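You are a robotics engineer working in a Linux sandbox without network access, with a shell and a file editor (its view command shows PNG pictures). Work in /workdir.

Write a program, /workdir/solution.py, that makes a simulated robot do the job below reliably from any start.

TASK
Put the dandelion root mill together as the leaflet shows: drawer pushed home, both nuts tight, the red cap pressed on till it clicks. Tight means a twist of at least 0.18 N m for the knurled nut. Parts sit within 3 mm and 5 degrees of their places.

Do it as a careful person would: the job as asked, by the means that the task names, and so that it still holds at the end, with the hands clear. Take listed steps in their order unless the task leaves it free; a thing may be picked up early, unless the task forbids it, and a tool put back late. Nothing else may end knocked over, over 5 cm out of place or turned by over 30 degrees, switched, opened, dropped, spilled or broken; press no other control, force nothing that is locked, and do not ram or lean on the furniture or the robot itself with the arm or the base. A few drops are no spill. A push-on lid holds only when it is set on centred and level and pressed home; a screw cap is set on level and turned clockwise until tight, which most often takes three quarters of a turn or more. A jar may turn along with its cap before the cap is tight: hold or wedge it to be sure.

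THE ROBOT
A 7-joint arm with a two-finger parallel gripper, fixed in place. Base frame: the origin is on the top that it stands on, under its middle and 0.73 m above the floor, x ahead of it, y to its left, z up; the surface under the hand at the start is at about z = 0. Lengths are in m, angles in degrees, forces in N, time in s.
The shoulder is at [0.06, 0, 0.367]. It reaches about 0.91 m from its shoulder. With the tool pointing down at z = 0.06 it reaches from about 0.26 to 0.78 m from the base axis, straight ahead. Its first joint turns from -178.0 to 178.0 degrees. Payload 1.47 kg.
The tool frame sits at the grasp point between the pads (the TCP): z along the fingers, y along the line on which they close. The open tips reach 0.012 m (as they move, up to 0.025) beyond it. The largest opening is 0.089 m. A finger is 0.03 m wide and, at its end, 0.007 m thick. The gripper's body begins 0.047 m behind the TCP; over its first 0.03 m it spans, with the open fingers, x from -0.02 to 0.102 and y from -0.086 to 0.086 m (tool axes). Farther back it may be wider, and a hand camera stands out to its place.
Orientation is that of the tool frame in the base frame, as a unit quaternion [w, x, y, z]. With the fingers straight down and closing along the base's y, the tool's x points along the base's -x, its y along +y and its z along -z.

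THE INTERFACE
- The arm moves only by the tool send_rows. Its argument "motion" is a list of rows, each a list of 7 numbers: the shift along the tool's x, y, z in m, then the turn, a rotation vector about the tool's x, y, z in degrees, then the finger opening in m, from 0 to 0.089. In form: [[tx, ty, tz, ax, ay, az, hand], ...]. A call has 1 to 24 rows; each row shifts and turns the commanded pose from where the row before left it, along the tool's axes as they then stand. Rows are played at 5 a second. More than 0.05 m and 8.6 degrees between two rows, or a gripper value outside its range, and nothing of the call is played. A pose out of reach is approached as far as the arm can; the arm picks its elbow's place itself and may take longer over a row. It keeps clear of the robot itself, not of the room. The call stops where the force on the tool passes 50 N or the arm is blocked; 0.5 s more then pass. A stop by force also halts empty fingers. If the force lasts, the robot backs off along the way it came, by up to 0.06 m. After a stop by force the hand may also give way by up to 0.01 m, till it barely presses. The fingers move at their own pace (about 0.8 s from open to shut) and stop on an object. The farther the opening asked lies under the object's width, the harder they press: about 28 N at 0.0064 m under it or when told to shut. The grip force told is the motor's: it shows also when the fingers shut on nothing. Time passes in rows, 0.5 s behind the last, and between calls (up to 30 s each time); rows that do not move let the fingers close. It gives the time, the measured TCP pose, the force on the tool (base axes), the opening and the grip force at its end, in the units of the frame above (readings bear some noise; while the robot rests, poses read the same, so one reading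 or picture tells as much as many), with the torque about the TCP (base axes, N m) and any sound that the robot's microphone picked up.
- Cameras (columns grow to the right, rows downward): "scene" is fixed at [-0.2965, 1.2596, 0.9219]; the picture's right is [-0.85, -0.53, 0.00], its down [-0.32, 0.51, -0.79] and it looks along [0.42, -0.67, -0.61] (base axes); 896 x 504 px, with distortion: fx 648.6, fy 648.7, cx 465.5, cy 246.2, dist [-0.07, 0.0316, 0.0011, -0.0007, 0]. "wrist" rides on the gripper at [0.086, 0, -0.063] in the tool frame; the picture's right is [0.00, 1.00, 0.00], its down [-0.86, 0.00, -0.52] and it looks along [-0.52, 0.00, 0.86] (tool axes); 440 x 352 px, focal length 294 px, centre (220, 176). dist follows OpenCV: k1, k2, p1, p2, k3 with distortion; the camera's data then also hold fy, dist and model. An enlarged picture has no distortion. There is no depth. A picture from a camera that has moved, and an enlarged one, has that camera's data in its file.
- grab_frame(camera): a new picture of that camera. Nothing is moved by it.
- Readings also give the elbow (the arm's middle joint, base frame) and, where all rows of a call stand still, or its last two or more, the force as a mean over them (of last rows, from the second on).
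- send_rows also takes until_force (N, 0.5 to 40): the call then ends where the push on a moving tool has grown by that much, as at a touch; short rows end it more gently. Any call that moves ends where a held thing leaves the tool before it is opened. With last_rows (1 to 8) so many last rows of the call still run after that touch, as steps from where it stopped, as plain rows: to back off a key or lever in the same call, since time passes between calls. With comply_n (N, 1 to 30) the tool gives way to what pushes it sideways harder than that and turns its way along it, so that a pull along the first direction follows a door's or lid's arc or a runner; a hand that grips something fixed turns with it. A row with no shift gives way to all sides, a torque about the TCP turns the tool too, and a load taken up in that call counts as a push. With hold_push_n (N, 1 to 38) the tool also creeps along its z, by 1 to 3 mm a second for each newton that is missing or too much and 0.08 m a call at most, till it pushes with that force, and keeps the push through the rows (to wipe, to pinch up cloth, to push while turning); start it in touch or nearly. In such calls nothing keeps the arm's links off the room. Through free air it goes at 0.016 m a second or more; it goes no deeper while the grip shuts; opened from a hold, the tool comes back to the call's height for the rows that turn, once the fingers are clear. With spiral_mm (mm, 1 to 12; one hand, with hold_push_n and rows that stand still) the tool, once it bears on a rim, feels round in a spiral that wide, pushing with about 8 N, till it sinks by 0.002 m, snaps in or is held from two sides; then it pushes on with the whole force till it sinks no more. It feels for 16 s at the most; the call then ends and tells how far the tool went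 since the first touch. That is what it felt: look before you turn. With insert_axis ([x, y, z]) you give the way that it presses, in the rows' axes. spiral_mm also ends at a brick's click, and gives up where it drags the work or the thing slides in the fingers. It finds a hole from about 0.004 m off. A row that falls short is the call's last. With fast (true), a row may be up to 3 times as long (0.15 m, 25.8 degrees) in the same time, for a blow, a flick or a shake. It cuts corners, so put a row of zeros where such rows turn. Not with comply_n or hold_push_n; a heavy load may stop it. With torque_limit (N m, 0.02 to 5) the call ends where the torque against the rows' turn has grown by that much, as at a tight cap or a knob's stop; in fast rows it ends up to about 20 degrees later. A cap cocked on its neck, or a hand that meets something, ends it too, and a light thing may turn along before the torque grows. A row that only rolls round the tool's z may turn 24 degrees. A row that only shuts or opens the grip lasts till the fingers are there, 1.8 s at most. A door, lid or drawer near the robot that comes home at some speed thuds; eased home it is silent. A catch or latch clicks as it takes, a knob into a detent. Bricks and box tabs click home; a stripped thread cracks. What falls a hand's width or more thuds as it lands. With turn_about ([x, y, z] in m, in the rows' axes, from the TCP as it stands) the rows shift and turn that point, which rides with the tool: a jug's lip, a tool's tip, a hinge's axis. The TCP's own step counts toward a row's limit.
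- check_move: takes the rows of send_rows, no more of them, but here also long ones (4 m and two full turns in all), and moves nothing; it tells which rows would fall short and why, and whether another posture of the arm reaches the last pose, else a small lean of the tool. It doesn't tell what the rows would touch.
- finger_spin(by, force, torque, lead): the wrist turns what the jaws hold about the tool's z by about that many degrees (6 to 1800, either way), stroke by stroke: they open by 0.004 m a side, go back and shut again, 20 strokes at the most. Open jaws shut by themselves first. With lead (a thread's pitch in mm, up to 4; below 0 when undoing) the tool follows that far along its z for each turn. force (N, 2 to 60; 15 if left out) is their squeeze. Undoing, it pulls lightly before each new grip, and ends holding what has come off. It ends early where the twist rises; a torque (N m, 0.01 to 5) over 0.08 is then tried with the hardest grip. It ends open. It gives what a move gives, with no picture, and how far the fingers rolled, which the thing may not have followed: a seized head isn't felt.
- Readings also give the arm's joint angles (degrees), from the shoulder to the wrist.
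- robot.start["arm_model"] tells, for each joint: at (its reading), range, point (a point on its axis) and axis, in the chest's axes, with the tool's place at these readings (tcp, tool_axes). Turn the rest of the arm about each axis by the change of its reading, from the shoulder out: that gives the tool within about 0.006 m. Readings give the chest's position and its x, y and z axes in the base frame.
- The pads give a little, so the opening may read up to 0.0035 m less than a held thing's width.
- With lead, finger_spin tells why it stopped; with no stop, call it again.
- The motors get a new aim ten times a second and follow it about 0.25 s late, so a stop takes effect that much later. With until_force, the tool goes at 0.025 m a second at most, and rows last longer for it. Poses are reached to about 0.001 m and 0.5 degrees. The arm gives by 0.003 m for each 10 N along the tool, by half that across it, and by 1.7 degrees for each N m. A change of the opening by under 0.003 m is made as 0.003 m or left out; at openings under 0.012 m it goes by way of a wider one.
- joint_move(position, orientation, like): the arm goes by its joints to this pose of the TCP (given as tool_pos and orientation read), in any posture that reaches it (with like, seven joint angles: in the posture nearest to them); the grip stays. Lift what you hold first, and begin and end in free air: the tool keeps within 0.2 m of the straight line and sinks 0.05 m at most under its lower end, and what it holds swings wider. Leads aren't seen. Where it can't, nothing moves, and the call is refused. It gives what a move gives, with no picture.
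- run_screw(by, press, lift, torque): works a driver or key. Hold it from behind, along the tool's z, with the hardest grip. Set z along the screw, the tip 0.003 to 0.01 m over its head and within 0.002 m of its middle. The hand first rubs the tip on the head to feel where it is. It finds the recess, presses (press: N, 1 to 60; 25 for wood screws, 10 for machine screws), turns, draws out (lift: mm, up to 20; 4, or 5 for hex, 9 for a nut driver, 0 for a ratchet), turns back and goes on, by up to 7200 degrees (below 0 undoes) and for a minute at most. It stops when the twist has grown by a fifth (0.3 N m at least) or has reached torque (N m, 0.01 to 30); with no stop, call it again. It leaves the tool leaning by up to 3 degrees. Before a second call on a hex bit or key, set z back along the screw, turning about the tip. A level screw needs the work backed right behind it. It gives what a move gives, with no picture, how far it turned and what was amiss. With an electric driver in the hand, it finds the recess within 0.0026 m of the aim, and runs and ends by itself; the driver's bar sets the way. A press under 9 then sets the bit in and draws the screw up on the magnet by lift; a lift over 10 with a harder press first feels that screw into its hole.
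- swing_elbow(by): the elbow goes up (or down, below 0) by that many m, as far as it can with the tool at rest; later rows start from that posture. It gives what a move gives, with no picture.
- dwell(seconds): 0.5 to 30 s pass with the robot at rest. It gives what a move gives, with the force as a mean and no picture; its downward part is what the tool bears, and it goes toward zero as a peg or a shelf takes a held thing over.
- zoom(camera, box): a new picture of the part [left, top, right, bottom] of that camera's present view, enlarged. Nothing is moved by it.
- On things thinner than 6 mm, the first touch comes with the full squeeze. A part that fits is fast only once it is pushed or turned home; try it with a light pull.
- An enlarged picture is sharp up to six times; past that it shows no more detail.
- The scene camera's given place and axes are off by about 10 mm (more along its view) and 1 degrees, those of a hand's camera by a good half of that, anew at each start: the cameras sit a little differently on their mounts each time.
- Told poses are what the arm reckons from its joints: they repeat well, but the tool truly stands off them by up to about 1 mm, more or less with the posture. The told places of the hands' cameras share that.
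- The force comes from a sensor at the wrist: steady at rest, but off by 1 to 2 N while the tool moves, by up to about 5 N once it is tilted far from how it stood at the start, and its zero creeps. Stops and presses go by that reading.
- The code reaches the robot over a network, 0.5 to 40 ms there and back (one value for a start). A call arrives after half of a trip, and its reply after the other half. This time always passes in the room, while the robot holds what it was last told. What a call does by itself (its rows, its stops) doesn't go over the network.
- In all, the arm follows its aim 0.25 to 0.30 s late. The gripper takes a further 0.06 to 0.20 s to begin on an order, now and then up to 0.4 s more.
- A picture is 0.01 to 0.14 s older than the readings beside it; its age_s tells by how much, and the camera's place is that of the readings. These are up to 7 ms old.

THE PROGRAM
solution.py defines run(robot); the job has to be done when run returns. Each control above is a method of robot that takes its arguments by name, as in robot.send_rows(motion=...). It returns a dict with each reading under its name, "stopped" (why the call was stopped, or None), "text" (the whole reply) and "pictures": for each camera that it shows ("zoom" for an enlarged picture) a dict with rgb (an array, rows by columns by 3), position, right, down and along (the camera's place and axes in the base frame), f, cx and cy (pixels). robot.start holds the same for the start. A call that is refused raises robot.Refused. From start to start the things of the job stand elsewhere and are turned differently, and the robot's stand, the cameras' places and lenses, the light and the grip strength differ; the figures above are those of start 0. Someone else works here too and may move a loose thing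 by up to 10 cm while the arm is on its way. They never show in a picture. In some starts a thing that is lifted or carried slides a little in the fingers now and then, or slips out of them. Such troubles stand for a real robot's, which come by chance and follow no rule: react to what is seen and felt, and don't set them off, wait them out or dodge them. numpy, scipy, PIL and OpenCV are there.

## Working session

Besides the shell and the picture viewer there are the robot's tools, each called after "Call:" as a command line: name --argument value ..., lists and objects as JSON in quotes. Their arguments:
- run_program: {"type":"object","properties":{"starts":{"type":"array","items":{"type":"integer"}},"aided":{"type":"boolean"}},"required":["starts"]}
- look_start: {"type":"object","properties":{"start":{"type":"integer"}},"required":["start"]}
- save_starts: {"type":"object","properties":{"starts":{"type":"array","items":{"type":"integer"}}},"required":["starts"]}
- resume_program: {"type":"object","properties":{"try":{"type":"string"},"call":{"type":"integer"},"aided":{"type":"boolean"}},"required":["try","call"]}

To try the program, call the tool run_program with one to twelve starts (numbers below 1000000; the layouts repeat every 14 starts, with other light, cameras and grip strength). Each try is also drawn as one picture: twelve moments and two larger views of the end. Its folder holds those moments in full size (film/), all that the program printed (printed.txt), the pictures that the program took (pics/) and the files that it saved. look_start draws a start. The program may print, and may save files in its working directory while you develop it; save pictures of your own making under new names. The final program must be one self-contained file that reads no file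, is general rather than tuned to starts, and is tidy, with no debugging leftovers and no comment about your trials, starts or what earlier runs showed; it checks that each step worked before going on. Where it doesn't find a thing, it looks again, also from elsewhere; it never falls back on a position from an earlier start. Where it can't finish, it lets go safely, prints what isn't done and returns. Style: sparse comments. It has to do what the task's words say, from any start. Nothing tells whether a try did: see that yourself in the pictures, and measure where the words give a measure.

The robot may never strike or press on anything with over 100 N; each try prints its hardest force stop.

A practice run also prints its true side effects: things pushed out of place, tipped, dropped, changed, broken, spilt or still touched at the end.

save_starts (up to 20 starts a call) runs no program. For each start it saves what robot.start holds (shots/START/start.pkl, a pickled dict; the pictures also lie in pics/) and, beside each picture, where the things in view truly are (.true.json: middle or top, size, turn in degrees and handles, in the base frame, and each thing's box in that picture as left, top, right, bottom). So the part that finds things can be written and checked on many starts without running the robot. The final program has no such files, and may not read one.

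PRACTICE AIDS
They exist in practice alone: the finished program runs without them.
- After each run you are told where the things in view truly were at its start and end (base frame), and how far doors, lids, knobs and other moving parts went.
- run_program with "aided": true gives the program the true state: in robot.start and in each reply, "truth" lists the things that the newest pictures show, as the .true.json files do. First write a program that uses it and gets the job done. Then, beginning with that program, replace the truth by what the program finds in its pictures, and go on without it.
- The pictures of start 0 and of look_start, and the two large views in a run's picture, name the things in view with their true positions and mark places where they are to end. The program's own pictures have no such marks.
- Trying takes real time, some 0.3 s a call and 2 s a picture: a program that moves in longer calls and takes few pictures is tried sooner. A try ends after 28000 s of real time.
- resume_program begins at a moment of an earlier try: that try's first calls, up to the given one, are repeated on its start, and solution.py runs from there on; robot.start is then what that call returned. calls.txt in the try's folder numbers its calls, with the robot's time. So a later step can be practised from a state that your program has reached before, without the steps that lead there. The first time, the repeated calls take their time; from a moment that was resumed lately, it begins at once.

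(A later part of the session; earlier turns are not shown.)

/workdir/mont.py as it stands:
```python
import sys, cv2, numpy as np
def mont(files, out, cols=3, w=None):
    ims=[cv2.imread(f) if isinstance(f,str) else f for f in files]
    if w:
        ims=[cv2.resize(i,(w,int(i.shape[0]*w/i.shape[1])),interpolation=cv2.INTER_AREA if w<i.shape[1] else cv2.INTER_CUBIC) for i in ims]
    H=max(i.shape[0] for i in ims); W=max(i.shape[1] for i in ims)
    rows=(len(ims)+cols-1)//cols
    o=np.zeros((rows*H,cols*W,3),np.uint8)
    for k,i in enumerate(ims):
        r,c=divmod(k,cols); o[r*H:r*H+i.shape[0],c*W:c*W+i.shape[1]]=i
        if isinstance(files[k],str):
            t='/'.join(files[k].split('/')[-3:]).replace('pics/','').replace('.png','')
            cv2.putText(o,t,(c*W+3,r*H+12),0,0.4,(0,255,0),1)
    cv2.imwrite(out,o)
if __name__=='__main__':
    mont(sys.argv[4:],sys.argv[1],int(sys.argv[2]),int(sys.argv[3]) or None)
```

```bash
cd /workdir; cut -c1-190 runs/004_start0/printed.txt | head -90; ls runs/004_start0 runs/004_start0/pics | head -20
```

```text
go [0.1955 0.3075 0.3683] err [-0.1  0.1  0. ] [0. 0. 0.] None 0.8 [] [59.0, -27.8, 6.0, 136.2, 3.0, 71.5, -116.7]
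go [0.3568 0.41   0.231 ] err [ 0.55 -0.3  -0.3 ] [0.     0.2292 0.    ] None 2.5 [] [52.7, 13.5, 1.4, 116.7, -0.3, 49.9, -125.8]
go [0.3568 0.41   0.231 ] err [-0.15  0.4   0.9 ] [-0.1146  0.      0.    ] None 3.3 [] [52.8, 13.3, 1.4, 116.8, -0.3, 49.8, -125.6]
dict_keys(['stopped', 'text', '2.00 times; it has an f, cx and cy of its own', 'truth', 'pictures']) 2.00 times; it has an f, cx and cy of its own
dict_keys(['stopped', 'text', 'clock', 'tool_pos', 'orientation', 'ft_force', 'ft_torque', 'finger_gap', 'finger_force', 'joint angles', 'elbow', "joints allow a turn about the tool's z of",
tool_pos: [0.3566, 0.4104, 0.2319]
orientation: [0.0, 0.0, 1.0, 0.001]
ft_force: [-0.1, -0.2, -0.1]
ft_torque: [0.02, -0.01, 0.0]
finger_gap: 0.0887
finger_force: 0.0
joint angles: [52.8, 13.3, 1.4, 116.8, -0.3, 49.8, -125.6]
elbow: [0.1309, 0.095, 0.64]
joints allow a turn about the tool's z of: [310.0, -50.0]
chest position: [0.0001, 0.0, 0.3669]
chest axes: [[1.0, 0.0, 0.0], [0.0, 1.0, 0.0], [0.0, 0.0, 1.0]]
go [0.3566 0.4104 0.2319] err [ 0.1 -0.1  0. ] [ 0.     -0.0001  0.1146] None 4.0 [] [52.8, 13.3, 1.4, 116.8, -0.3, 49.9, -125.6]
go [0.4407 0.41   0.2317] err [-0.1983 -1.1    -0.5077] [0.2209 0.1034 0.0613] None 5.5 [] [36.5, 43.4, 3.8, 70.8, 16.5, 90.6, -143.7]
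go [0.4407 0.41   0.2317] err [-1.0983  1.      0.1923] [-0.1104 -0.3994 -0.0306] None 6.2 [] [36.6, 42.9, 3.8, 71.5, 16.5, 89.8, -143.7]
go [0.4396 0.411  0.2319] err [ 0.5 -0.1  0.9] [ 0.     -0.1105 -0.0001] None 7.0 [] [36.6, 42.9, 3.8, 71.4, 16.5, 89.9, -143.7]
go [0.3694 0.3794 0.231 ] err [-0.1176  0.2824 -0.9   ] [-0.2556  0.0182 -0.2838] None 8.9 [] [44.3, 10.7, 6.7, 120.8, -1.4, 48.6, -173.5]
go [0.3694 0.3794 0.231 ] err [ 0.3824 -0.6176  0.    ] [0.3176 0.1316 0.3332] None 9.7 [] [44.5, 10.6, 6.6, 120.7, -2.0, 49.0, -172.5]
go [0.3698 0.3788 0.231 ] err [0.1 0.  0. ] [-0.0435  0.106  -0.0003] None 10.4 [] [44.5, 10.6, 6.6, 120.6, -2.0, 49.0, -172.5]
go [0.4    0.3667 0.231 ] err [-1.    1.35  0.2 ] [-0.081 -0.081 -0.081] None 13.2 [] [-15.4, 97.2, 110.8, 111.5, -89.1, 111.9, -175.2]
go [0.4    0.3667 0.231 ] err [ 0.6  -0.75  0.1 ] [-0.081 -0.081 -0.081] None 14.8 [] [-15.2, 99.0, 112.0, 111.6, -90.4, 113.6, -175.5]
go [0.4006 0.366  0.2311] err [0.3 0.1 0.1] [0. 0. 0.] None 15.5 [] [-15.1, 98.9, 112.0, 111.5, -90.4, 113.6, -175.5]
go [0.4    0.4507 0.2317] err [ -0.2    -44.8983  -0.6077] [ -0.2738 -15.3125   0.6831] None 16.7 [] [3.1, 87.2, 105.3, 89.7, -85.9, 120.9, -175.2]
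go [0.4    0.4507 0.2317] err [ -1.8    -39.1983  -0.7077] [  0.0178 -13.834    0.848 ] None 17.4 [] [6.5, 90.5, 108.7, 87.3, -90.3, 125.8, -175.2]
go [0.3982 0.4115 0.231 ] err [-0.1  0.  -0.3] [ 0.1721 -0.0134 -0.0565] None 18.2 [] [6.5, 90.5, 108.6, 87.4, -90.3, 125.7, -175.2]
go [0.4278 0.3769 0.231 ] err [-29.6006  34.6314  -0.3   ] [-5.6013 16.6032 40.4271] None 18.9 [] [6.5, 90.5, 108.6, 87.4, -90.3, 125.7, -175.2]
go [0.4278 0.3769 0.231 ] err [-29.6006  34.6314  -0.3   ] [-5.6013 16.6032 40.4271] None 19.7 [] [6.5, 90.5, 108.6, 87.4, -90.3, 125.7, -175.2]
go [0.3982 0.4115 0.2307] err [0. 0. 0.] [0. 0. 0.] None 20.4 [] [6.5, 90.5, 108.6, 87.4, -90.3, 125.7, -175.2]
go [0.2688 0.41   0.2385] err [0.6163 0.5    0.8212] [ 0.2257  0.1898 -0.0398] None 23.4 [] [-0.7, 95.3, 110.8, 127.6, -99.5, 120.8, -60.3]
go [0.2688 0.41   0.2385] err [-0.2837 -0.4    -0.1788] [ 0.2058  0.1898 -0.1527] None 24.1 [] [-0.7, 95.3, 110.6, 127.8, -99.4, 120.8, -60.3]
go [0.2685 0.4096 0.2383] err [0.  0.  0.1] [0. 0. 0.] None 24.9 [] [-0.7, 95.3, 110.6, 127.8, -99.4, 120.8, -60.3]
go [0.3694 0.4406 0.231 ] err [-0.0176  0.2176 -0.1   ] [-0.1678  0.1935  0.0282] None 26.8 [] [-1.4, 98.6, 112.7, 102.9, -93.9, 113.7, -36.1]
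go [0.3694 0.4406 0.231 ] err [-0.1176  0.0176  0.    ] [-0.3175  0.1315  0.0282] None 27.6 [] [-1.5, 98.6, 112.7, 103.0, -93.9, 113.6, -36.1]
go [0.3693 0.4406 0.231 ] err [0. 0. 0.] [ 0.      0.0003 -0.1059] None 28.3 [] [-1.5, 98.6, 112.7, 103.0, -93.9, 113.6, -36.1]
go [0.4    0.4533 0.231 ] err [0.7  0.05 0.2 ] [ 0.081  -0.4052  0.1621] None 30.1 [] [1.7, 97.4, 113.0, 95.0, -95.7, 113.8, 4.2]
go [0.4    0.4533 0.231 ] err [-0.5  -0.15  0.6 ] [-0.162   0.3239  0.081 ] None 30.8 [] [1.1, 97.7, 113.0, 96.1, -95.9, 113.2, 4.4]
go [0.3995 0.4531 0.2316] err [-0.3  0.  -0.2] [ 0.0811 -0.0808 -0.0809] None 31.6 [] [1.1, 97.7, 113.0, 96.1, -95.9, 113.2, 4.4]
go [0.4    0.4405 0.3331] err [-0.3     0.0219 -0.0129] [-0.1607 -0.2071 -0.0212] None 32.7 [] [-5.0, 98.1, 124.4, 103.5, -92.3, 110.5, 5.0]
go [0.4    0.4405 0.3331] err [ 0.1     0.1219 -0.4129] [0.0698 0.2054 0.091 ] None 33.5 [] [-5.2, 98.4, 124.5, 103.6, -92.3, 110.2, 4.9]
go [0.4001 0.4406 0.3327] err [0. 0. 0.] [0. 0. 0.] None 34.2 [] [-5.2, 98.4, 124.5, 103.6, -92.3, 110.2, 4.9]
go [0.1878 0.592  0.2   ] err [ 0.95 -1.1   0.2 ] [ 0.3438 -0.2292 -0.1146] None 37.2 [] [30.1, 94.8, 107.0, 86.3, -96.2, 106.9, -65.3]
go [0.1878 0.592  0.175 ] err [-0.95  0.9   0.5 ] [ 0.      0.2292 -0.1146] None 37.9 [] [29.4, 96.4, 104.7, 87.1, -97.2, 104.1, -65.2]
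go [0.1868 0.5929 0.2   ] err [-0.2 -0.6 -1.3] [-0.2295  0.1144  0.1141] None 38.7 [] [30.0, 95.2, 107.1, 86.5, -96.3, 106.4, -65.2]
go [0.2717 0.592  0.2   ] err [0.1017 0.     0.2   ] [ 0.1104 -0.0376  0.0306] None 40.8 [] [31.1, 99.1, 116.3, 56.8, -80.3, 107.8, -87.8]
go [0.2717 0.592  0.1757] err [0.0017 0.5    0.2923] [0.2209 0.1034 0.0613] None 42.4 [] [30.4, 100.9, 114.4, 57.7, -80.7, 105.8, -88.7]
go [0.2717 0.5925 0.2   ] err [-0.1 -0.8 -0.7] [-0.2517 -0.1408  0.0492] None 43.1 [] [30.9, 99.7, 116.9, 57.4, -81.0, 108.0, -87.5]
go [0.2162 0.6326 0.2   ] err [ 1.1924 -0.4417  0.7   ] [0.     0.     0.0497] None 45.6 [] [37.3, 92.1, 106.3, 70.9, -97.6, 104.7, -3.0]
go [0.2162 0.6326 0.175 ] err [-1.2076  0.6583  0.6   ] [-0.0938  0.0657 -0.1098] None 46.5 [] [36.7, 93.7, 104.1, 72.1, -98.2, 102.2, -2.7]
go [0.215  0.6333 0.2   ] err [ 0.1 -1.  -1.2] [0. 0. 0.] None 47.3 [] [37.2, 92.5, 106.4, 71.4, -97.9, 104.6, -2.9]
go [0.2248 0.701  0.2   ] err [-0.65 -1.3   0.9 ] [-0.1146  0.      0.1146] None 49.8 [] [67.9, 84.3, 101.0, 18.7, -98.6, 98.8, -93.5]
go [0.2248 0.701  0.159 ] err [-0.35  1.7   0.  ] [0.     0.1146 0.    ] None 50.7 [] [64.8, 88.6, 100.9, 24.1, -99.3, 95.7, -91.4]
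go [0.2244 0.7027 0.2   ] err [ 2.1 -2.9 -0.7] [-0.2292 -0.2292 -0.0002] None 51.9 [] [67.3, 86.0, 110.4, 20.2, -108.0, 100.5, -93.5]
go [0.3087 0.701  0.2   ] err [-83.6983  -1.      -0.7   ] [ -0.0808 -31.1146  -0.1428] None 52.8 [] [67.2, 86.1, 110.5, 20.5, -108.1, 100.7, -93.3]
go [0.3087 0.701  0.1597] err [-83.7983  -1.2     39.4923] [  0.031  -31.1146  -0.1118] None 53.6 [] [67.2, 86.1, 110.6, 20.6, -108.1, 100.7, -93.3]
go [0.2249 0.6998 0.2   ] err [ 0.2 -0.3  0.2] [-0.1146 -0.0001  0.0001] None 54.3 [] [67.9, 85.7, 110.3, 19.3, -108.0, 100.6, -93.8]
go [0.2532 0.7416 0.2   ] err [-27.1076 -41.8417   0.5   ] [ -0.2682   0.0398 -66.1014] None 55.1 [] [65.9, 86.5, 110.9, 22.8, -108.2, 101.0, -88.6]
go [0.2532 0.7416 0.159 ] err [-25.2076 -41.5417  39.7   ] [ -0.2664   0.0395 -62.4327] None 55.9 [] [67.9, 86.3, 113.7, 19.2, -111.5, 100.8, -86.8]
go [0.228  0.7001 0.2   ] err [-0.5  0.1  0. ] [-0.0001  0.0002 -0.1143] None 56.6 [] [67.0, 86.6, 113.8, 21.0, -111.4, 101.2, -86.1]
go [0.3137 0.721  0.2   ] err [-83.25 -22.     0.5 ] [-0.2293 -0.1147  7.4528] None 57.6 [] [65.3, 87.2, 114.3, 23.8, -111.5, 101.9, -85.3]
go [0.3137 0.721  0.16  ] err [-79.05 -22.    40.  ] [-0.5733 -0.1147  7.3384] None 58.4 [] [64.5, 88.3, 117.9, 25.3, -115.0, 102.5, -85.4]
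go [0.2347 0.699  0.2   ] err [-0.2 -0.1 -0.5] [ 0.1143 -0.0073 -0.0001] None 59.2 [] [64.5, 88.3, 117.8, 25.3, -115.0, 102.5, -85.4]
go [0.3977 0.721  0.2   ] err [-160.3983  -22.1       0.7   ] [ -2.9106 -30.8405   7.0211] None 59.9 [] [62.7, 89.0, 117.9, 28.1, -114.4, 102.7, -84.6]
go [0.3977 0.721  0.1607] err [-156.9983  -22.3      39.0923] [ -2.8661 -30.0441   6.428 ] None 60.7 [] [64.5, 88.1, 118.5, 23.7, -114.7, 101.9, -87.1]
go [0.2407 0.6987 0.2   ] err [-0.5 -0.5  1. ] [ 0.1135 -0.0079  0.1153] None 61.5 [] [65.9, 87.3, 118.3, 21.1, -114.8, 101.6, -88.0]
go [0.3422 0.7616 0.2   ] err [-101.0076  -62.9417    0.6   ] [ -0.138    1.2731 -62.5447] None 62.2 [] [65.9, 87.3, 118.4, 21.0, -115.0, 101.5, -87.6]
go [0.3422 0.7616 0.16  ] err [-98.9076 -63.2417  39.9   ] [ -0.2364   1.3405 -61.5075] None 63.2 [] [65.1, 87.7, 118.8, 22.2, -115.2, 101.7, -86.3]
go [0.2433 0.6984 0.2   ] err [-0.1  0.2  0.3] [0. 0. 0.] None 63.9 [] [65.2, 87.7, 118.8, 22.2, -115.2, 101.7, -86.4]
go [0.4427 0.571  0.2   ] err [-0.45 -0.9  -0.1 ] [-0.2292  0.      0.3438] None 65.8 [] [27.5, 93.9, 113.5, 56.0, -106.9, 106.8, -99.6]
go [0.4427 0.571  0.174 ] err [-0.85  0.9  -0.4 ] [ 0.      0.     -0.2292] None 66.7 [] [27.1, 95.6, 111.4, 56.4, -106.9, 104.4, -99.9]
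go [0.4419 0.5719 0.2   ] err [ 0.3 -0.8  0.1] [0.1146 0.0002 0.1146] None 67.5 [] [27.7, 92.7, 111.6, 54.9, -105.0, 106.0, -100.2]
go [0.5267 0.571  0.2   ] err [-64.6983  -0.8      1.5   ] [ -0.0803 -23.0899  -0.142 ] None 68.5 [] [42.9, 87.6, 121.6, 22.1, -111.6, 107.1, -116.0]
go [0.5267 0.571  0.1747] err [-64.1983  -1.      26.3923] [  0.     -23.2042   0.    ] None 69.3 [] [42.8, 87.7, 121.5, 22.2, -111.6, 107.1, -115.9]
go [0.4625 0.57   0.2011] err [0.  0.1 0. ] [0. 0. 0.] None 70.0 [] [42.8, 87.7, 121.6, 22.2, -111.6, 107.1, -115.9]
go [0.4712 0.6116 0.2   ] err [ -5.2076 -22.5417   0.    ] [  1.9174   3.3472 -34.9302] None 71.6 [] [45.7, 88.2, 126.0, 20.7, -119.9, 103.9, -81.1]
go [0.4712 0.6116 0.174 ] err [ -3.8076 -16.1417  15.3   ] [  0.5576   2.0025 -20.92  ] None 72.8 [] [46.6, 89.4, 127.0, 20.9, -123.0, 102.3, -66.9]
go [0.4674 0.5955 0.2   ] err [ 0.3 -0.5  0.9] [-0.407  -0.0676 -0.0548] None 73.8 [] [48.2, 87.3, 127.1, 17.4, -123.3, 102.1, -68.2]
go [0.4249 0.381  0.2668] err [ 0.4 -0.2 -0.5] [0.     0.4584 0.    ] None 76.2 [] [-8.0, 99.2, 119.0, 102.3, -93.1, 120.1, -88.7]
go [0.4249 0.381  0.2668] err [ 0.9 -0.3  0.7] [ 0.1146 -0.4584  0.    ] None 76.9 [] [-8.0, 98.8, 118.9, 102.7, -93.4, 120.1, -88.6]
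go [0.4258 0.3807 0.2675] err [-0.5  0.2 -0.7] [-0.0005 -0.0001 -0.1146] None 77.7 [] [-8.0, 98.9, 118.8, 102.8, -93.4, 120.0, -88.6]
go [0.5346 0.381  0.2747] err [-8.3841 -0.3    -0.4082] [-0.2515 -2.0379  0.0492] None 79.5 [] [21.4, 81.3, 116.7, 22.0, -87.5, 127.5, -126.3]
go [0.5346 0.381  0.2747] err [-8.4841  0.1    -0.3082] [-0.2515 -2.0379  0.0492] None 80.2 [] [21.4, 81.4, 116.7, 22.1, -87.5, 127.4, -126.2]
go [0.5261 0.3811 0.2744] err [0. 0. 0.] [0. 0. 0.] None 81.0 [] [21.4, 81.4, 116.7, 22.1, -87.5, 127.4, -126.2]
go [0.4704 0.3161 0.2668] err [-0.3664 -0.5672 -0.5   ] [ 0.2816  0.1972 -0.2094] None 83.6 [] [-17.9, 99.5, 119.0, 105.0, -92.6, 120.6, -166.3]
go [0.4704 0.3161 0.2668] err [0.5336 0.5328 0.5   ] [-0.1877 -0.1314 -0.0497] None 84.3 [] [-17.8, 99.6, 119.2, 104.6, -92.5, 120.4, -166.4]
go [0.4709 0.3166 0.2673] err [ 0.  -0.1  0. ] [0.0281 0.1596 0.0002] None 85.0 [] [-17.8, 99.6, 119.2, 104.6, -92.5, 120.4, -166.4]
go [0.1487 0.334  0.2   ] err [-0.45  1.6  -0.6 ] [0.1146 0.     0.4584] None 87.4 [] [-13.2, 97.3, 106.1, 144.2, -81.1, 105.5, -48.3]
runs/004_start0:
calls.txt
film
film.png
log.pkl
pics
printed.txt
solution.py

runs/004_start0/pics:
000_scene.json
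000_scene.png
000_wrist.json
000_wrist.png
004_wrist.json
004_wrist.png
005_zoom.json
005_zoom.png
010_wrist.json
010_wrist.png
```

```bash
cd /workdir; python3 - <<'EOF'
import pickle,cv2
from mont import mont
L=pickle.load(open('runs/004_start0/log.pkl','rb'))
print([(i,l['name']) for i,l in enumerate(L)])
mont([L[i]['pic']['rgb'][:,:,::-1].copy() for i in [0,1,3,5,7,9,13,15,17,19,20,21]],'tmp/m.png',4)
mont([L[i]['pic']['rgb'][:,:,::-1].copy() for i in [22,23,29,32,33,34,35,36,37,38,39,40,41,42,44,45]],'tmp/m2.png',4)
EOF
```

```text
[(0, 'mill'), (1, 'mill'), (2, 'mill'), (3, 'mill'), (4, 'mill'), (5, 'mill'), (6, 'mill'), (7, 'mill'), (8, 'mill'), (9, 'mill'), (10, 'mill'), (11, 'mill'), (12, 'mill'), (13, 'mill'), (14, 'mill'), (15, 'mill'), (16, 'mill'), (17, 'mill'), (18, 'mill'), (19, 'mill'), (20, 'grounds drawer'), (21, 'grounds drawer'), (22, 'grounds drawer'), (23, 'spacer collar'), (24, 'spacer collar'), (25, 'spacer collar'), (26, 'spindle cap'), (27, 'spindle cap'), (28, 'spindle cap'), (29, 'mill hopper'), (30, 'mill hopper'), (31, 'mill hopper'), (32, 'burr spindle'), (33, 'burr spindle'), (34, 'burr spindle'), (35, 'mill crank'), (36, 'mill crank'), (37, 'mill crank'), (38, 'ring burr'), (39, 'ring burr'), (40, 'ring burr'), (41, 'knurled nut'), (42, 'knurled nut'), (43, 'knurled nut'), (44, 'bearing bridge'), (45, 'bearing bridge'), (46, 'bearing bridge')]
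```

View /workdir/tmp/m.png

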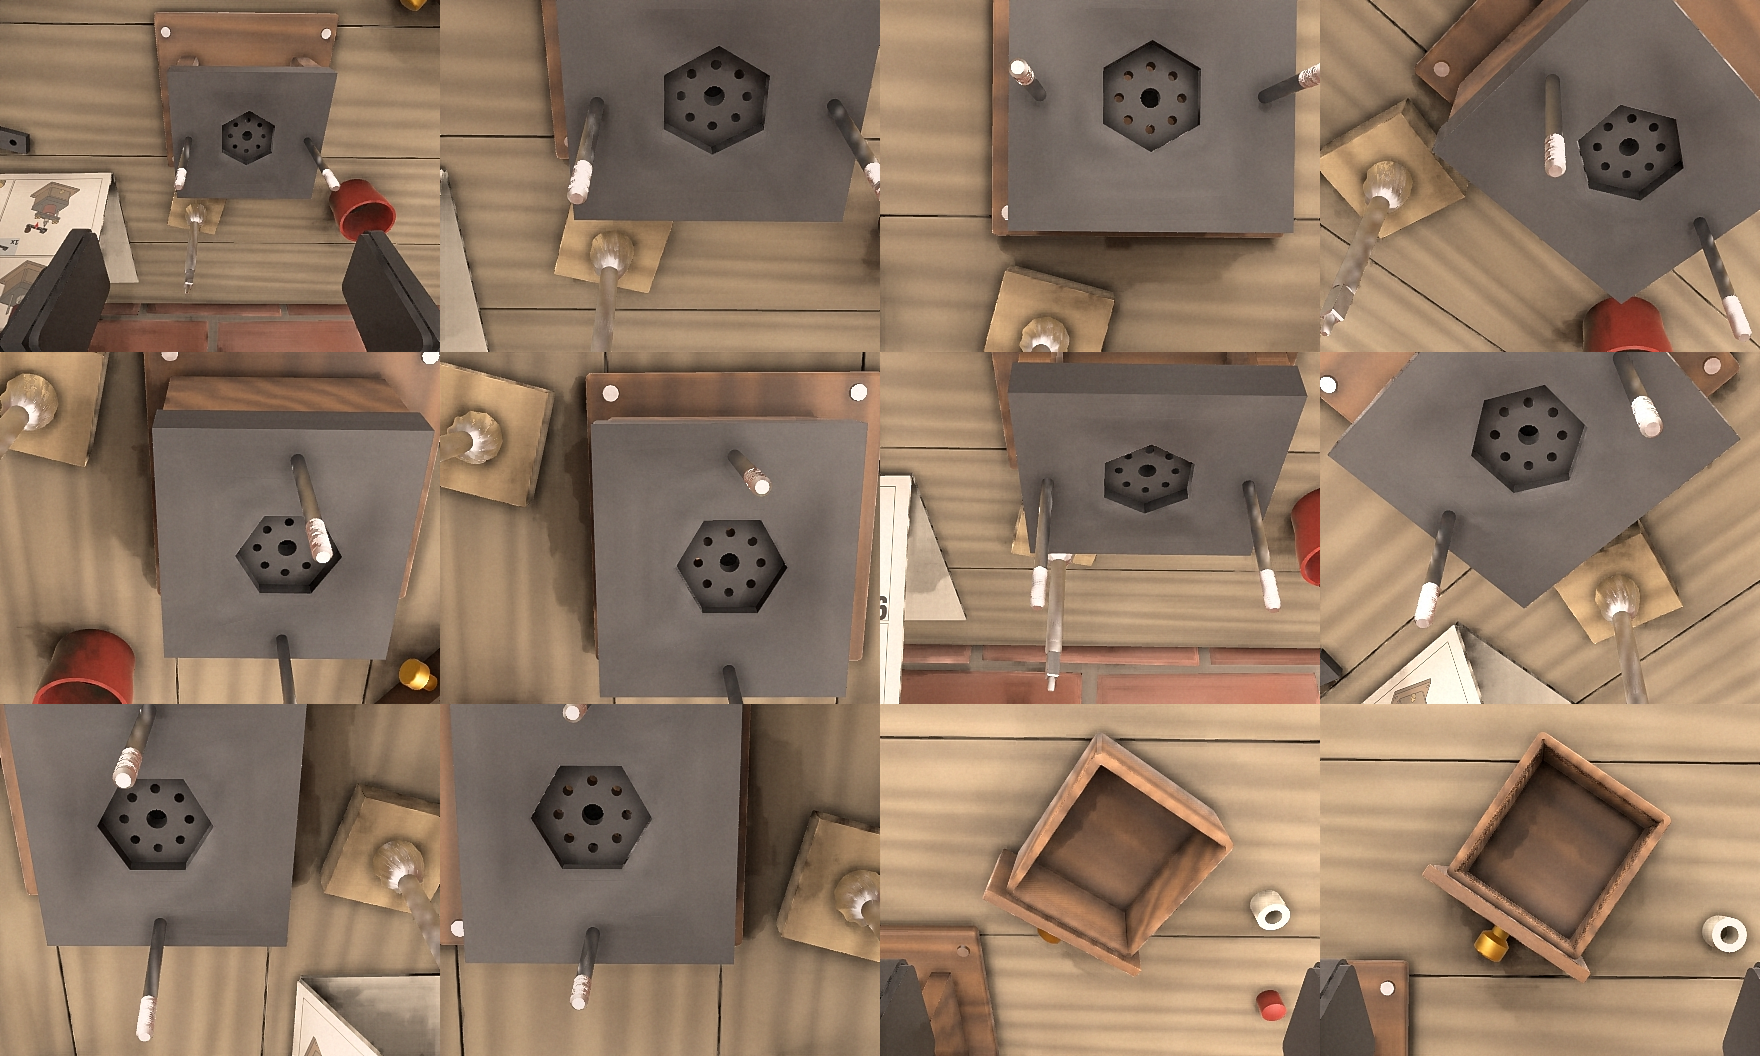

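View /workdir/tmp/m2.png

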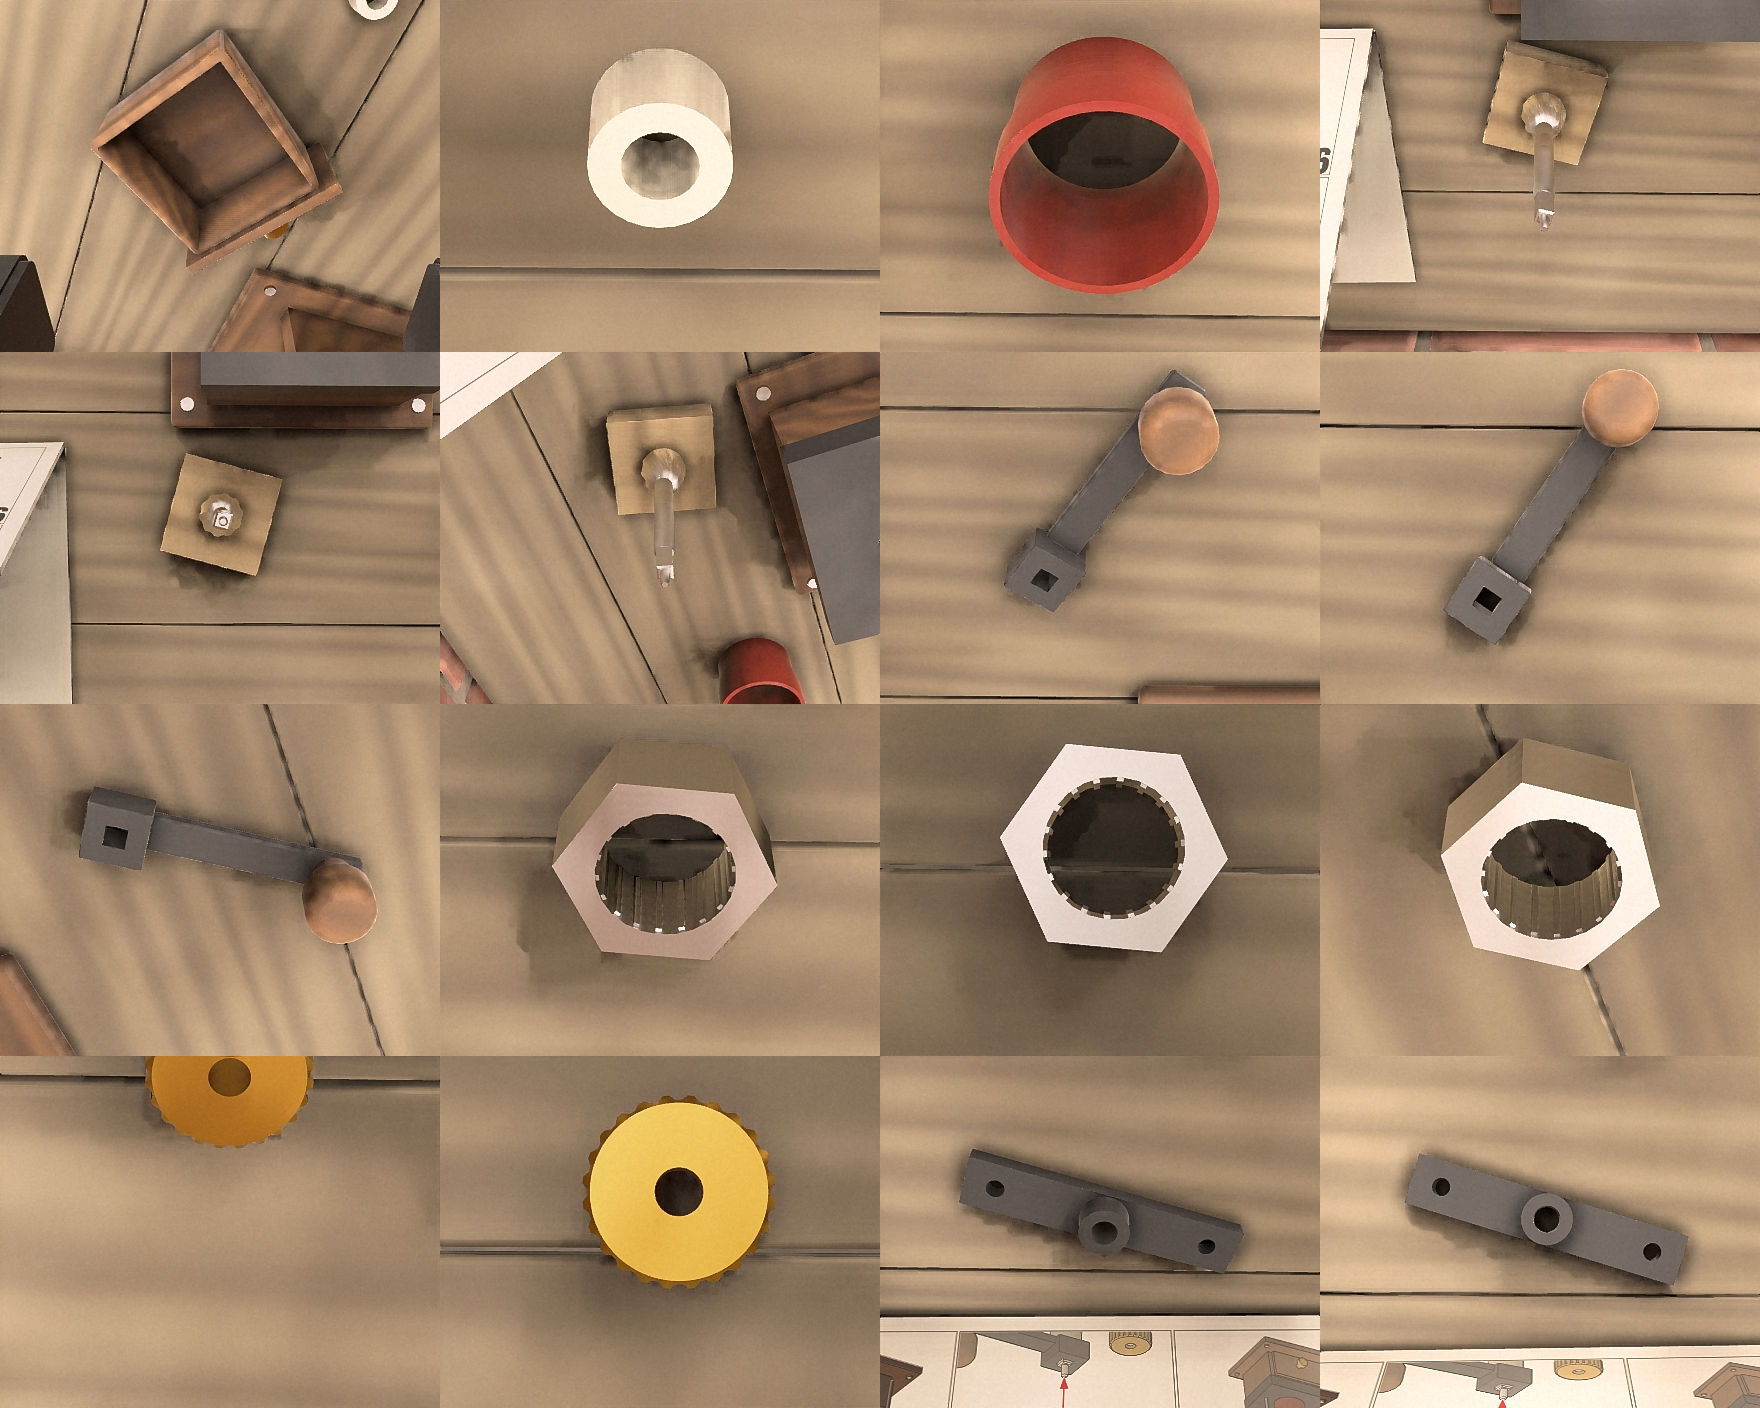

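```bash
cd /workdir; mkdir -p src; cat > src/a_geom.py <<'EOF'
"""Puts the dandelion root mill together in the order of its leaflet.

Every thing is found by fitting a solid model to the edges in the cameras' pictures.
Lengths are in mm, angles in degrees, forces in N; poses are 4 x 4 matrices in the base frame.
"""
import cv2
import numpy as np
from scipy.spatial.transform import Rotation

# ---------------------------------------------------------------- geometry

UP = np.array([0.0, 0.0, 1.0])


def rotation(vector):
    return Rotation.from_rotvec(np.asarray(vector, float), degrees=True).as_matrix()


def rotvec(matrix):
    return Rotation.from_matrix(matrix[:3, :3]).as_rotvec(degrees=True)


def frame(position=(0, 0, 0), turn=(0, 0, 0)):
    pose = np.eye(4)
    pose[:3, :3] = turn if np.ndim(turn) == 2 else rotation(turn)
    pose[:3, 3] = position
    return pose


def at(x=0.0, y=0.0, z=0.0, yaw=0.0):
    return frame((x, y, z), (0, 0, yaw))


def inverse(pose):
    return frame(-pose[:3, :3].T @ pose[:3, 3], pose[:3, :3].T)


def apply(pose, points):
    return np.asarray(points, float) @ pose[:3, :3].T + pose[:3, 3]


def shifted(pose, by):
    return frame(by) @ pose


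def raised(pose, by):
    return shifted(pose, (0, 0, by))


def unit(vector):
    vector = np.asarray(vector, float)
    return vector / (np.linalg.norm(vector, axis=-1, keepdims=True) + 1e-12)


def wrap(angle, period=360.0):
    return (angle + period / 2) % period - period / 2


def azimuth(vector):
    return float(np.degrees(np.arctan2(vector[1], vector[0])))


def heading(angle):
    return np.array([np.cos(np.radians(angle)), np.sin(np.radians(angle)), 0.0])


def yaw_of(pose):
    return azimuth(pose[:3, 0])


def lean_of(pose):
    return float(np.degrees(np.arccos(np.clip(pose[2, 2], -1, 1))))


def apart(a, b):
    return float(np.linalg.norm(a[:3, 3] - b[:3, 3]))


def tool_down(position, side, pitch=0.0):
    """Fingers down with the camera toward the azimuth `side`; a positive pitch turns them away from it."""
    return at(*position, side) @ frame(turn=(180, 0, 0)) @ frame(turn=(0, -pitch, 0))


# ---------------------------------------------------------------- solids

class Prism:
    """A convex polygon, counter-clockwise, drawn out from z0 to z1."""

    def __init__(self, corners, z0, z1, pose=None, rims=(0, 1)):
        self.corners, self.z, self.rims = np.array(corners, float), (z0, z1), rims
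        self.pose = np.eye(4) if pose is None else pose
        self.back = inverse(self.pose)
        self.sides = np.roll(self.corners, -1, 0) - self.corners
        self.normals = unit(self.sides)[:, ::-1] * (1, -1)
        self.offsets = (self.normals * self.corners).sum(1)

    def distance(self, points):
        p = apply(self.back, points)
        across = (p[..., :2] @ self.normals.T - self.offsets).max(-1)
        return np.maximum(across, np.maximum(self.z[0] - p[..., 2], p[..., 2] - self.z[1]))

    def edges(self, eye, step):
        lines = [((*c, self.z[k]), (*(c + s), self.z[k])) for k in self.rims for c, s in zip(self.corners, self.sides)]
        if eye is not None and len(self.rims) == 2:
            lines += [((*c, self.z[0]), (*c, self.z[1])) for c in self.corners]
        return sample_lines(lines, step, self.pose)


class Round:
    """A cylinder or cone frustum about z."""

    def __init__(self, radius, z0, z1, pose=None, rims=(0, 1), top_radius=None, flanks=True):
        self.r = (radius, radius if top_radius is None else top_radius)
        self.z, self.rims, self.flanks = (z0, z1), rims, flanks
        self.pose = np.eye(4) if pose is None else pose
        self.back = inverse(self.pose)

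    def distance(self, points):
        p = apply(self.back, points)
        across = np.hypot(p[..., 0], p[..., 1]) - np.interp(p[..., 2], self.z, self.r)
        return np.maximum(across, np.maximum(self.z[0] - p[..., 2], p[..., 2] - self.z[1]))

    def edges(self, eye, step):
        lines = []
        for k in self.rims:
            count = max(10, int(2 * np.pi * self.r[k] / step))
            half = np.pi / count
            a = np.arange(count + 1) * 2 * half
            ring = np.c_[np.cos(a), np.sin(a)] * self.r[k] / np.cos(half)
            lines += [((*p, self.z[k]), (*q, self.z[k])) for p, q in zip(ring, ring[1:])]
        if eye is not None and self.flanks:
            e = apply(self.back, eye)
            slope = (self.r[1] - self.r[0]) / (self.z[1] - self.z[0])
            grazing = (self.r[0] + slope * (e[2] - self.z[0])) / max(np.hypot(e[0], e[1]), 1e-6)
            for sign in (-1, 1) if abs(grazing) < 0.9 else ():
                d = heading(azimuth(e) + sign * np.degrees(np.arccos(grazing)))
                lines.append((d * self.r[0] + UP * self.z[0], d * self.r[1] + UP * self.z[1]))
        return sample_lines(lines, step, self.pose)


def sample_lines(lines, step, pose):
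    if not lines:
        return np.zeros((0, 3)), np.zeros((0, 3))
    start, end = np.array(lines, float).transpose(1, 0, 2)
    counts = np.maximum(1, (np.linalg.norm(end - start, axis=1) / step - 0.2).astype(int))
    which = np.repeat(np.arange(len(lines)), counts)
    share = (np.arange(len(which)) - (np.cumsum(counts) - counts)[which] + 0.5) / counts[which]
    points = start[which] + (end - start)[which] * share[:, None]
    return apply(pose, points), unit(end - start)[which] @ pose[:3, :3].T


def box(x0, x1, y0, y1, z0, z1, **options):
    return Prism([(x0, y0), (x1, y0), (x1, y1), (x0, y1)], z0, z1, **options)


def square(width, z0, z1, **options):
    return box(-width / 2, width / 2, -width / 2, width / 2, z0, z1, **options)


def hexagon(flats, z0, z1, **options):
    return Prism([heading(30 + 60 * k)[:2] * flats / np.sqrt(3) for k in range(6)], z0, z1, **options)


class Model:
    """Solids less holes, with the spacing at which its edges are sampled."""

    def __init__(self, solids, holes=(), step=2.0):
        self.solids, self.holes, self.step = list(solids), list(holes), step

    def distance(self, points):
        d = np.min([s.distance(points) for s in self.solids], 0)
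        for hole in self.holes:
            d = np.maximum(d, -hole.distance(points))
        return d

    def blocks(self, points, eye):
        """Tells which of the points this model hides from the eye."""
        rays = unit(eye - points)
        depth = np.full(len(points), 0.8)
        live, hidden = np.arange(len(points)), np.zeros(len(points), bool)
        end = np.linalg.norm(eye - points, axis=1)
        while len(live):
            d = self.distance(points[live] + rays[live] * depth[live, None])
            hidden[live] = d < -0.1
            depth[live] += np.maximum(d * 0.9, 0.8)
            live = live[~hidden[live] & (depth[live] < end[live])]
        return hidden

    def edges(self, eye=None):
        """Points and tangents of the edges, only the visible ones where an eye is given."""
        found = [s.edges(eye, self.step) for s in self.solids] + [h.edges(None, self.step) for h in self.holes]
        points, tangents = (np.vstack(v) for v in zip(*found))
        keep = self.distance(points) > -0.1
        for hole in self.holes:
            keep &= hole.distance(points) > -0.1
        points, tangents = points[keep], tangents[keep]
        if eye is None:
            return points, tangents
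        seen = ~self.blocks(points, eye)
        return points[seen], tangents[seen]

EOF
cat > dev.py <<'EOF'
import pickle, sys, glob, json, time
def load(*names):
    g={}
    exec(compile(''.join(open(f).read() for f in names),'sol','exec'),g)
    return g
EOF
cat > tmp/cal0.py <<'EOF'
# calibrate start 0 camera from hand-picked socket centre + blob holes
import pickle, cv2, numpy as np
from scipy.optimize import least_squares
exec(open('src/a_geom.py').read())
np.set_printoptions(precision=2,suppress=True,linewidth=200)
L=pickle.load(open('runs/004_start0/log.pkl','rb'))
def cam(pic,c=np.zeros(6)):
    T=frame(np.array(pic['position'])*1000,np.array([pic['right'],pic['down'],pic['along']]).T)
    return T@frame(c[:3],c[3:])
def proj(pic,c,P):
    q=apply(inverse(cam(pic,c)),P); return q[...,:2]/q[...,2:]*pic['f']+[pic['cx'],pic['cy']]
# (view, point name, u, v)
obs=[(0,'c',247,135),(1,'c',274,96),(3,'c',270,98),(5,'c',309,147),(7,'c',287,196),(9,'c',290,210),(13,'c',267,118),(15,'c',208,82),(17,'c',157,115),(19,'c',152,110),
(0,'FR',168,67),(0,'FL',337,68),(0,'BR',175,199),(0,'BL',309,198),(1,'BR',135,221),(1,'BL',403,221),(3,'BR',129,232),(3,'BL',413,231),(5,'BL',302,304),(5,'BR',118,150),(7,'BR',153,76),(7,'FR',434,79),(7,'BL',164,306),(7,'FL',388,307),(9,'BR',154,72),(9,'FR',427,72),(9,'BL',160,344),(9,'FL',406,344),(13,'FR',129,41),(13,'FL',424,43),(13,'BR',151,202),(13,'BL',374,203),(15,'BR',205,255),(15,'FR',8,102),(15,'BL',420,86),(17,'FR',48,241),(17,'BR',286,242),(19,'FR',26,260),(19,'BR',293,260),
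(0,'sR',179,188),(0,'sL',334,189),(1,'sR',137,197),(3,'sR',140,69),(5,'sR',236,167),(5,'sL',422,333),(7,'sR',323,202),(9,'sR',323,134),(13,'sR',159,251),(13,'sL',393,252),(15,'sR',104,269),(15,'sL',329,76),(17,'sL',124,76),(17,'sR',145,330),(19,'sR',139,298),
(0,'scR',166,32),(0,'scL',326,33),(5,'scBR',121,69),(9,'scBR',170,41),(9,'scR',418,40),(15,'scR',8,33),(15,'scBL',392,14),(19,'scR',19,224),(33,'scBR',187,52),(33,'scBL',419,53),(34,'scBR',324,41),(34,'scBL',372,231),(21,'scL',67,284),(22,'scL',270,291),(20,'scL',83,246)]
names=sorted({o[1] for o in obs})
def res(x):
    P=dict(zip(names,x[6:].reshape(-1,3)))
    return np.concatenate([proj(L[i]['pic'],x[:6],P[n])-(u,v) for i,n,u,v in obs]+[x[:6]*0.01])
r=least_squares(res,np.r_[np.zeros(6),np.tile([380,430,80],len(names))],loss='soft_l1')
print(r.x[:6],np.abs(r.fun).mean())
for n,p in zip(names,r.x[6:].reshape(-1,3)): print(n,p)
print([(o,e) for o,e in zip(obs,r.fun[:-6].reshape(-1,2)) if np.abs(e).max()>3])
EOF
python3 tmp/cal0.py
```

```text
[-4.11  3.9   3.33 -0.33  0.48 -0.71] 0.8520892260037578
BL [429.02 488.9   80.66]
BR [429.59 369.47  81.  ]
FL [319.96 486.87  81.13]
FR [321.42 368.74  80.56]
c [372.66 428.59  72.75]
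sL [372.25 474.72 147.05]
sR [373.07 381.76 147.1 ]
scBL [427.04 498.41  10.41]
scBR [427.82 358.65  11.73]
scL [302.66 498.67   9.03]
scR [303.33 358.32  10.64]
[((0, 'FR', 168, 67), array([-1.55,  3.93])), ((0, 'FL', 337, 68), array([-1.06,  3.07])), ((5, 'BR', 118, 150), array([-4.94, -0.27])), ((9, 'BR', 154, 72), array([-3.05,  2.23])), ((9, 'BL', 160, 344), array([0.08, 3.03])), ((0, 'sL', 334, 189), array([-0.06, -3.3 ]))]
```

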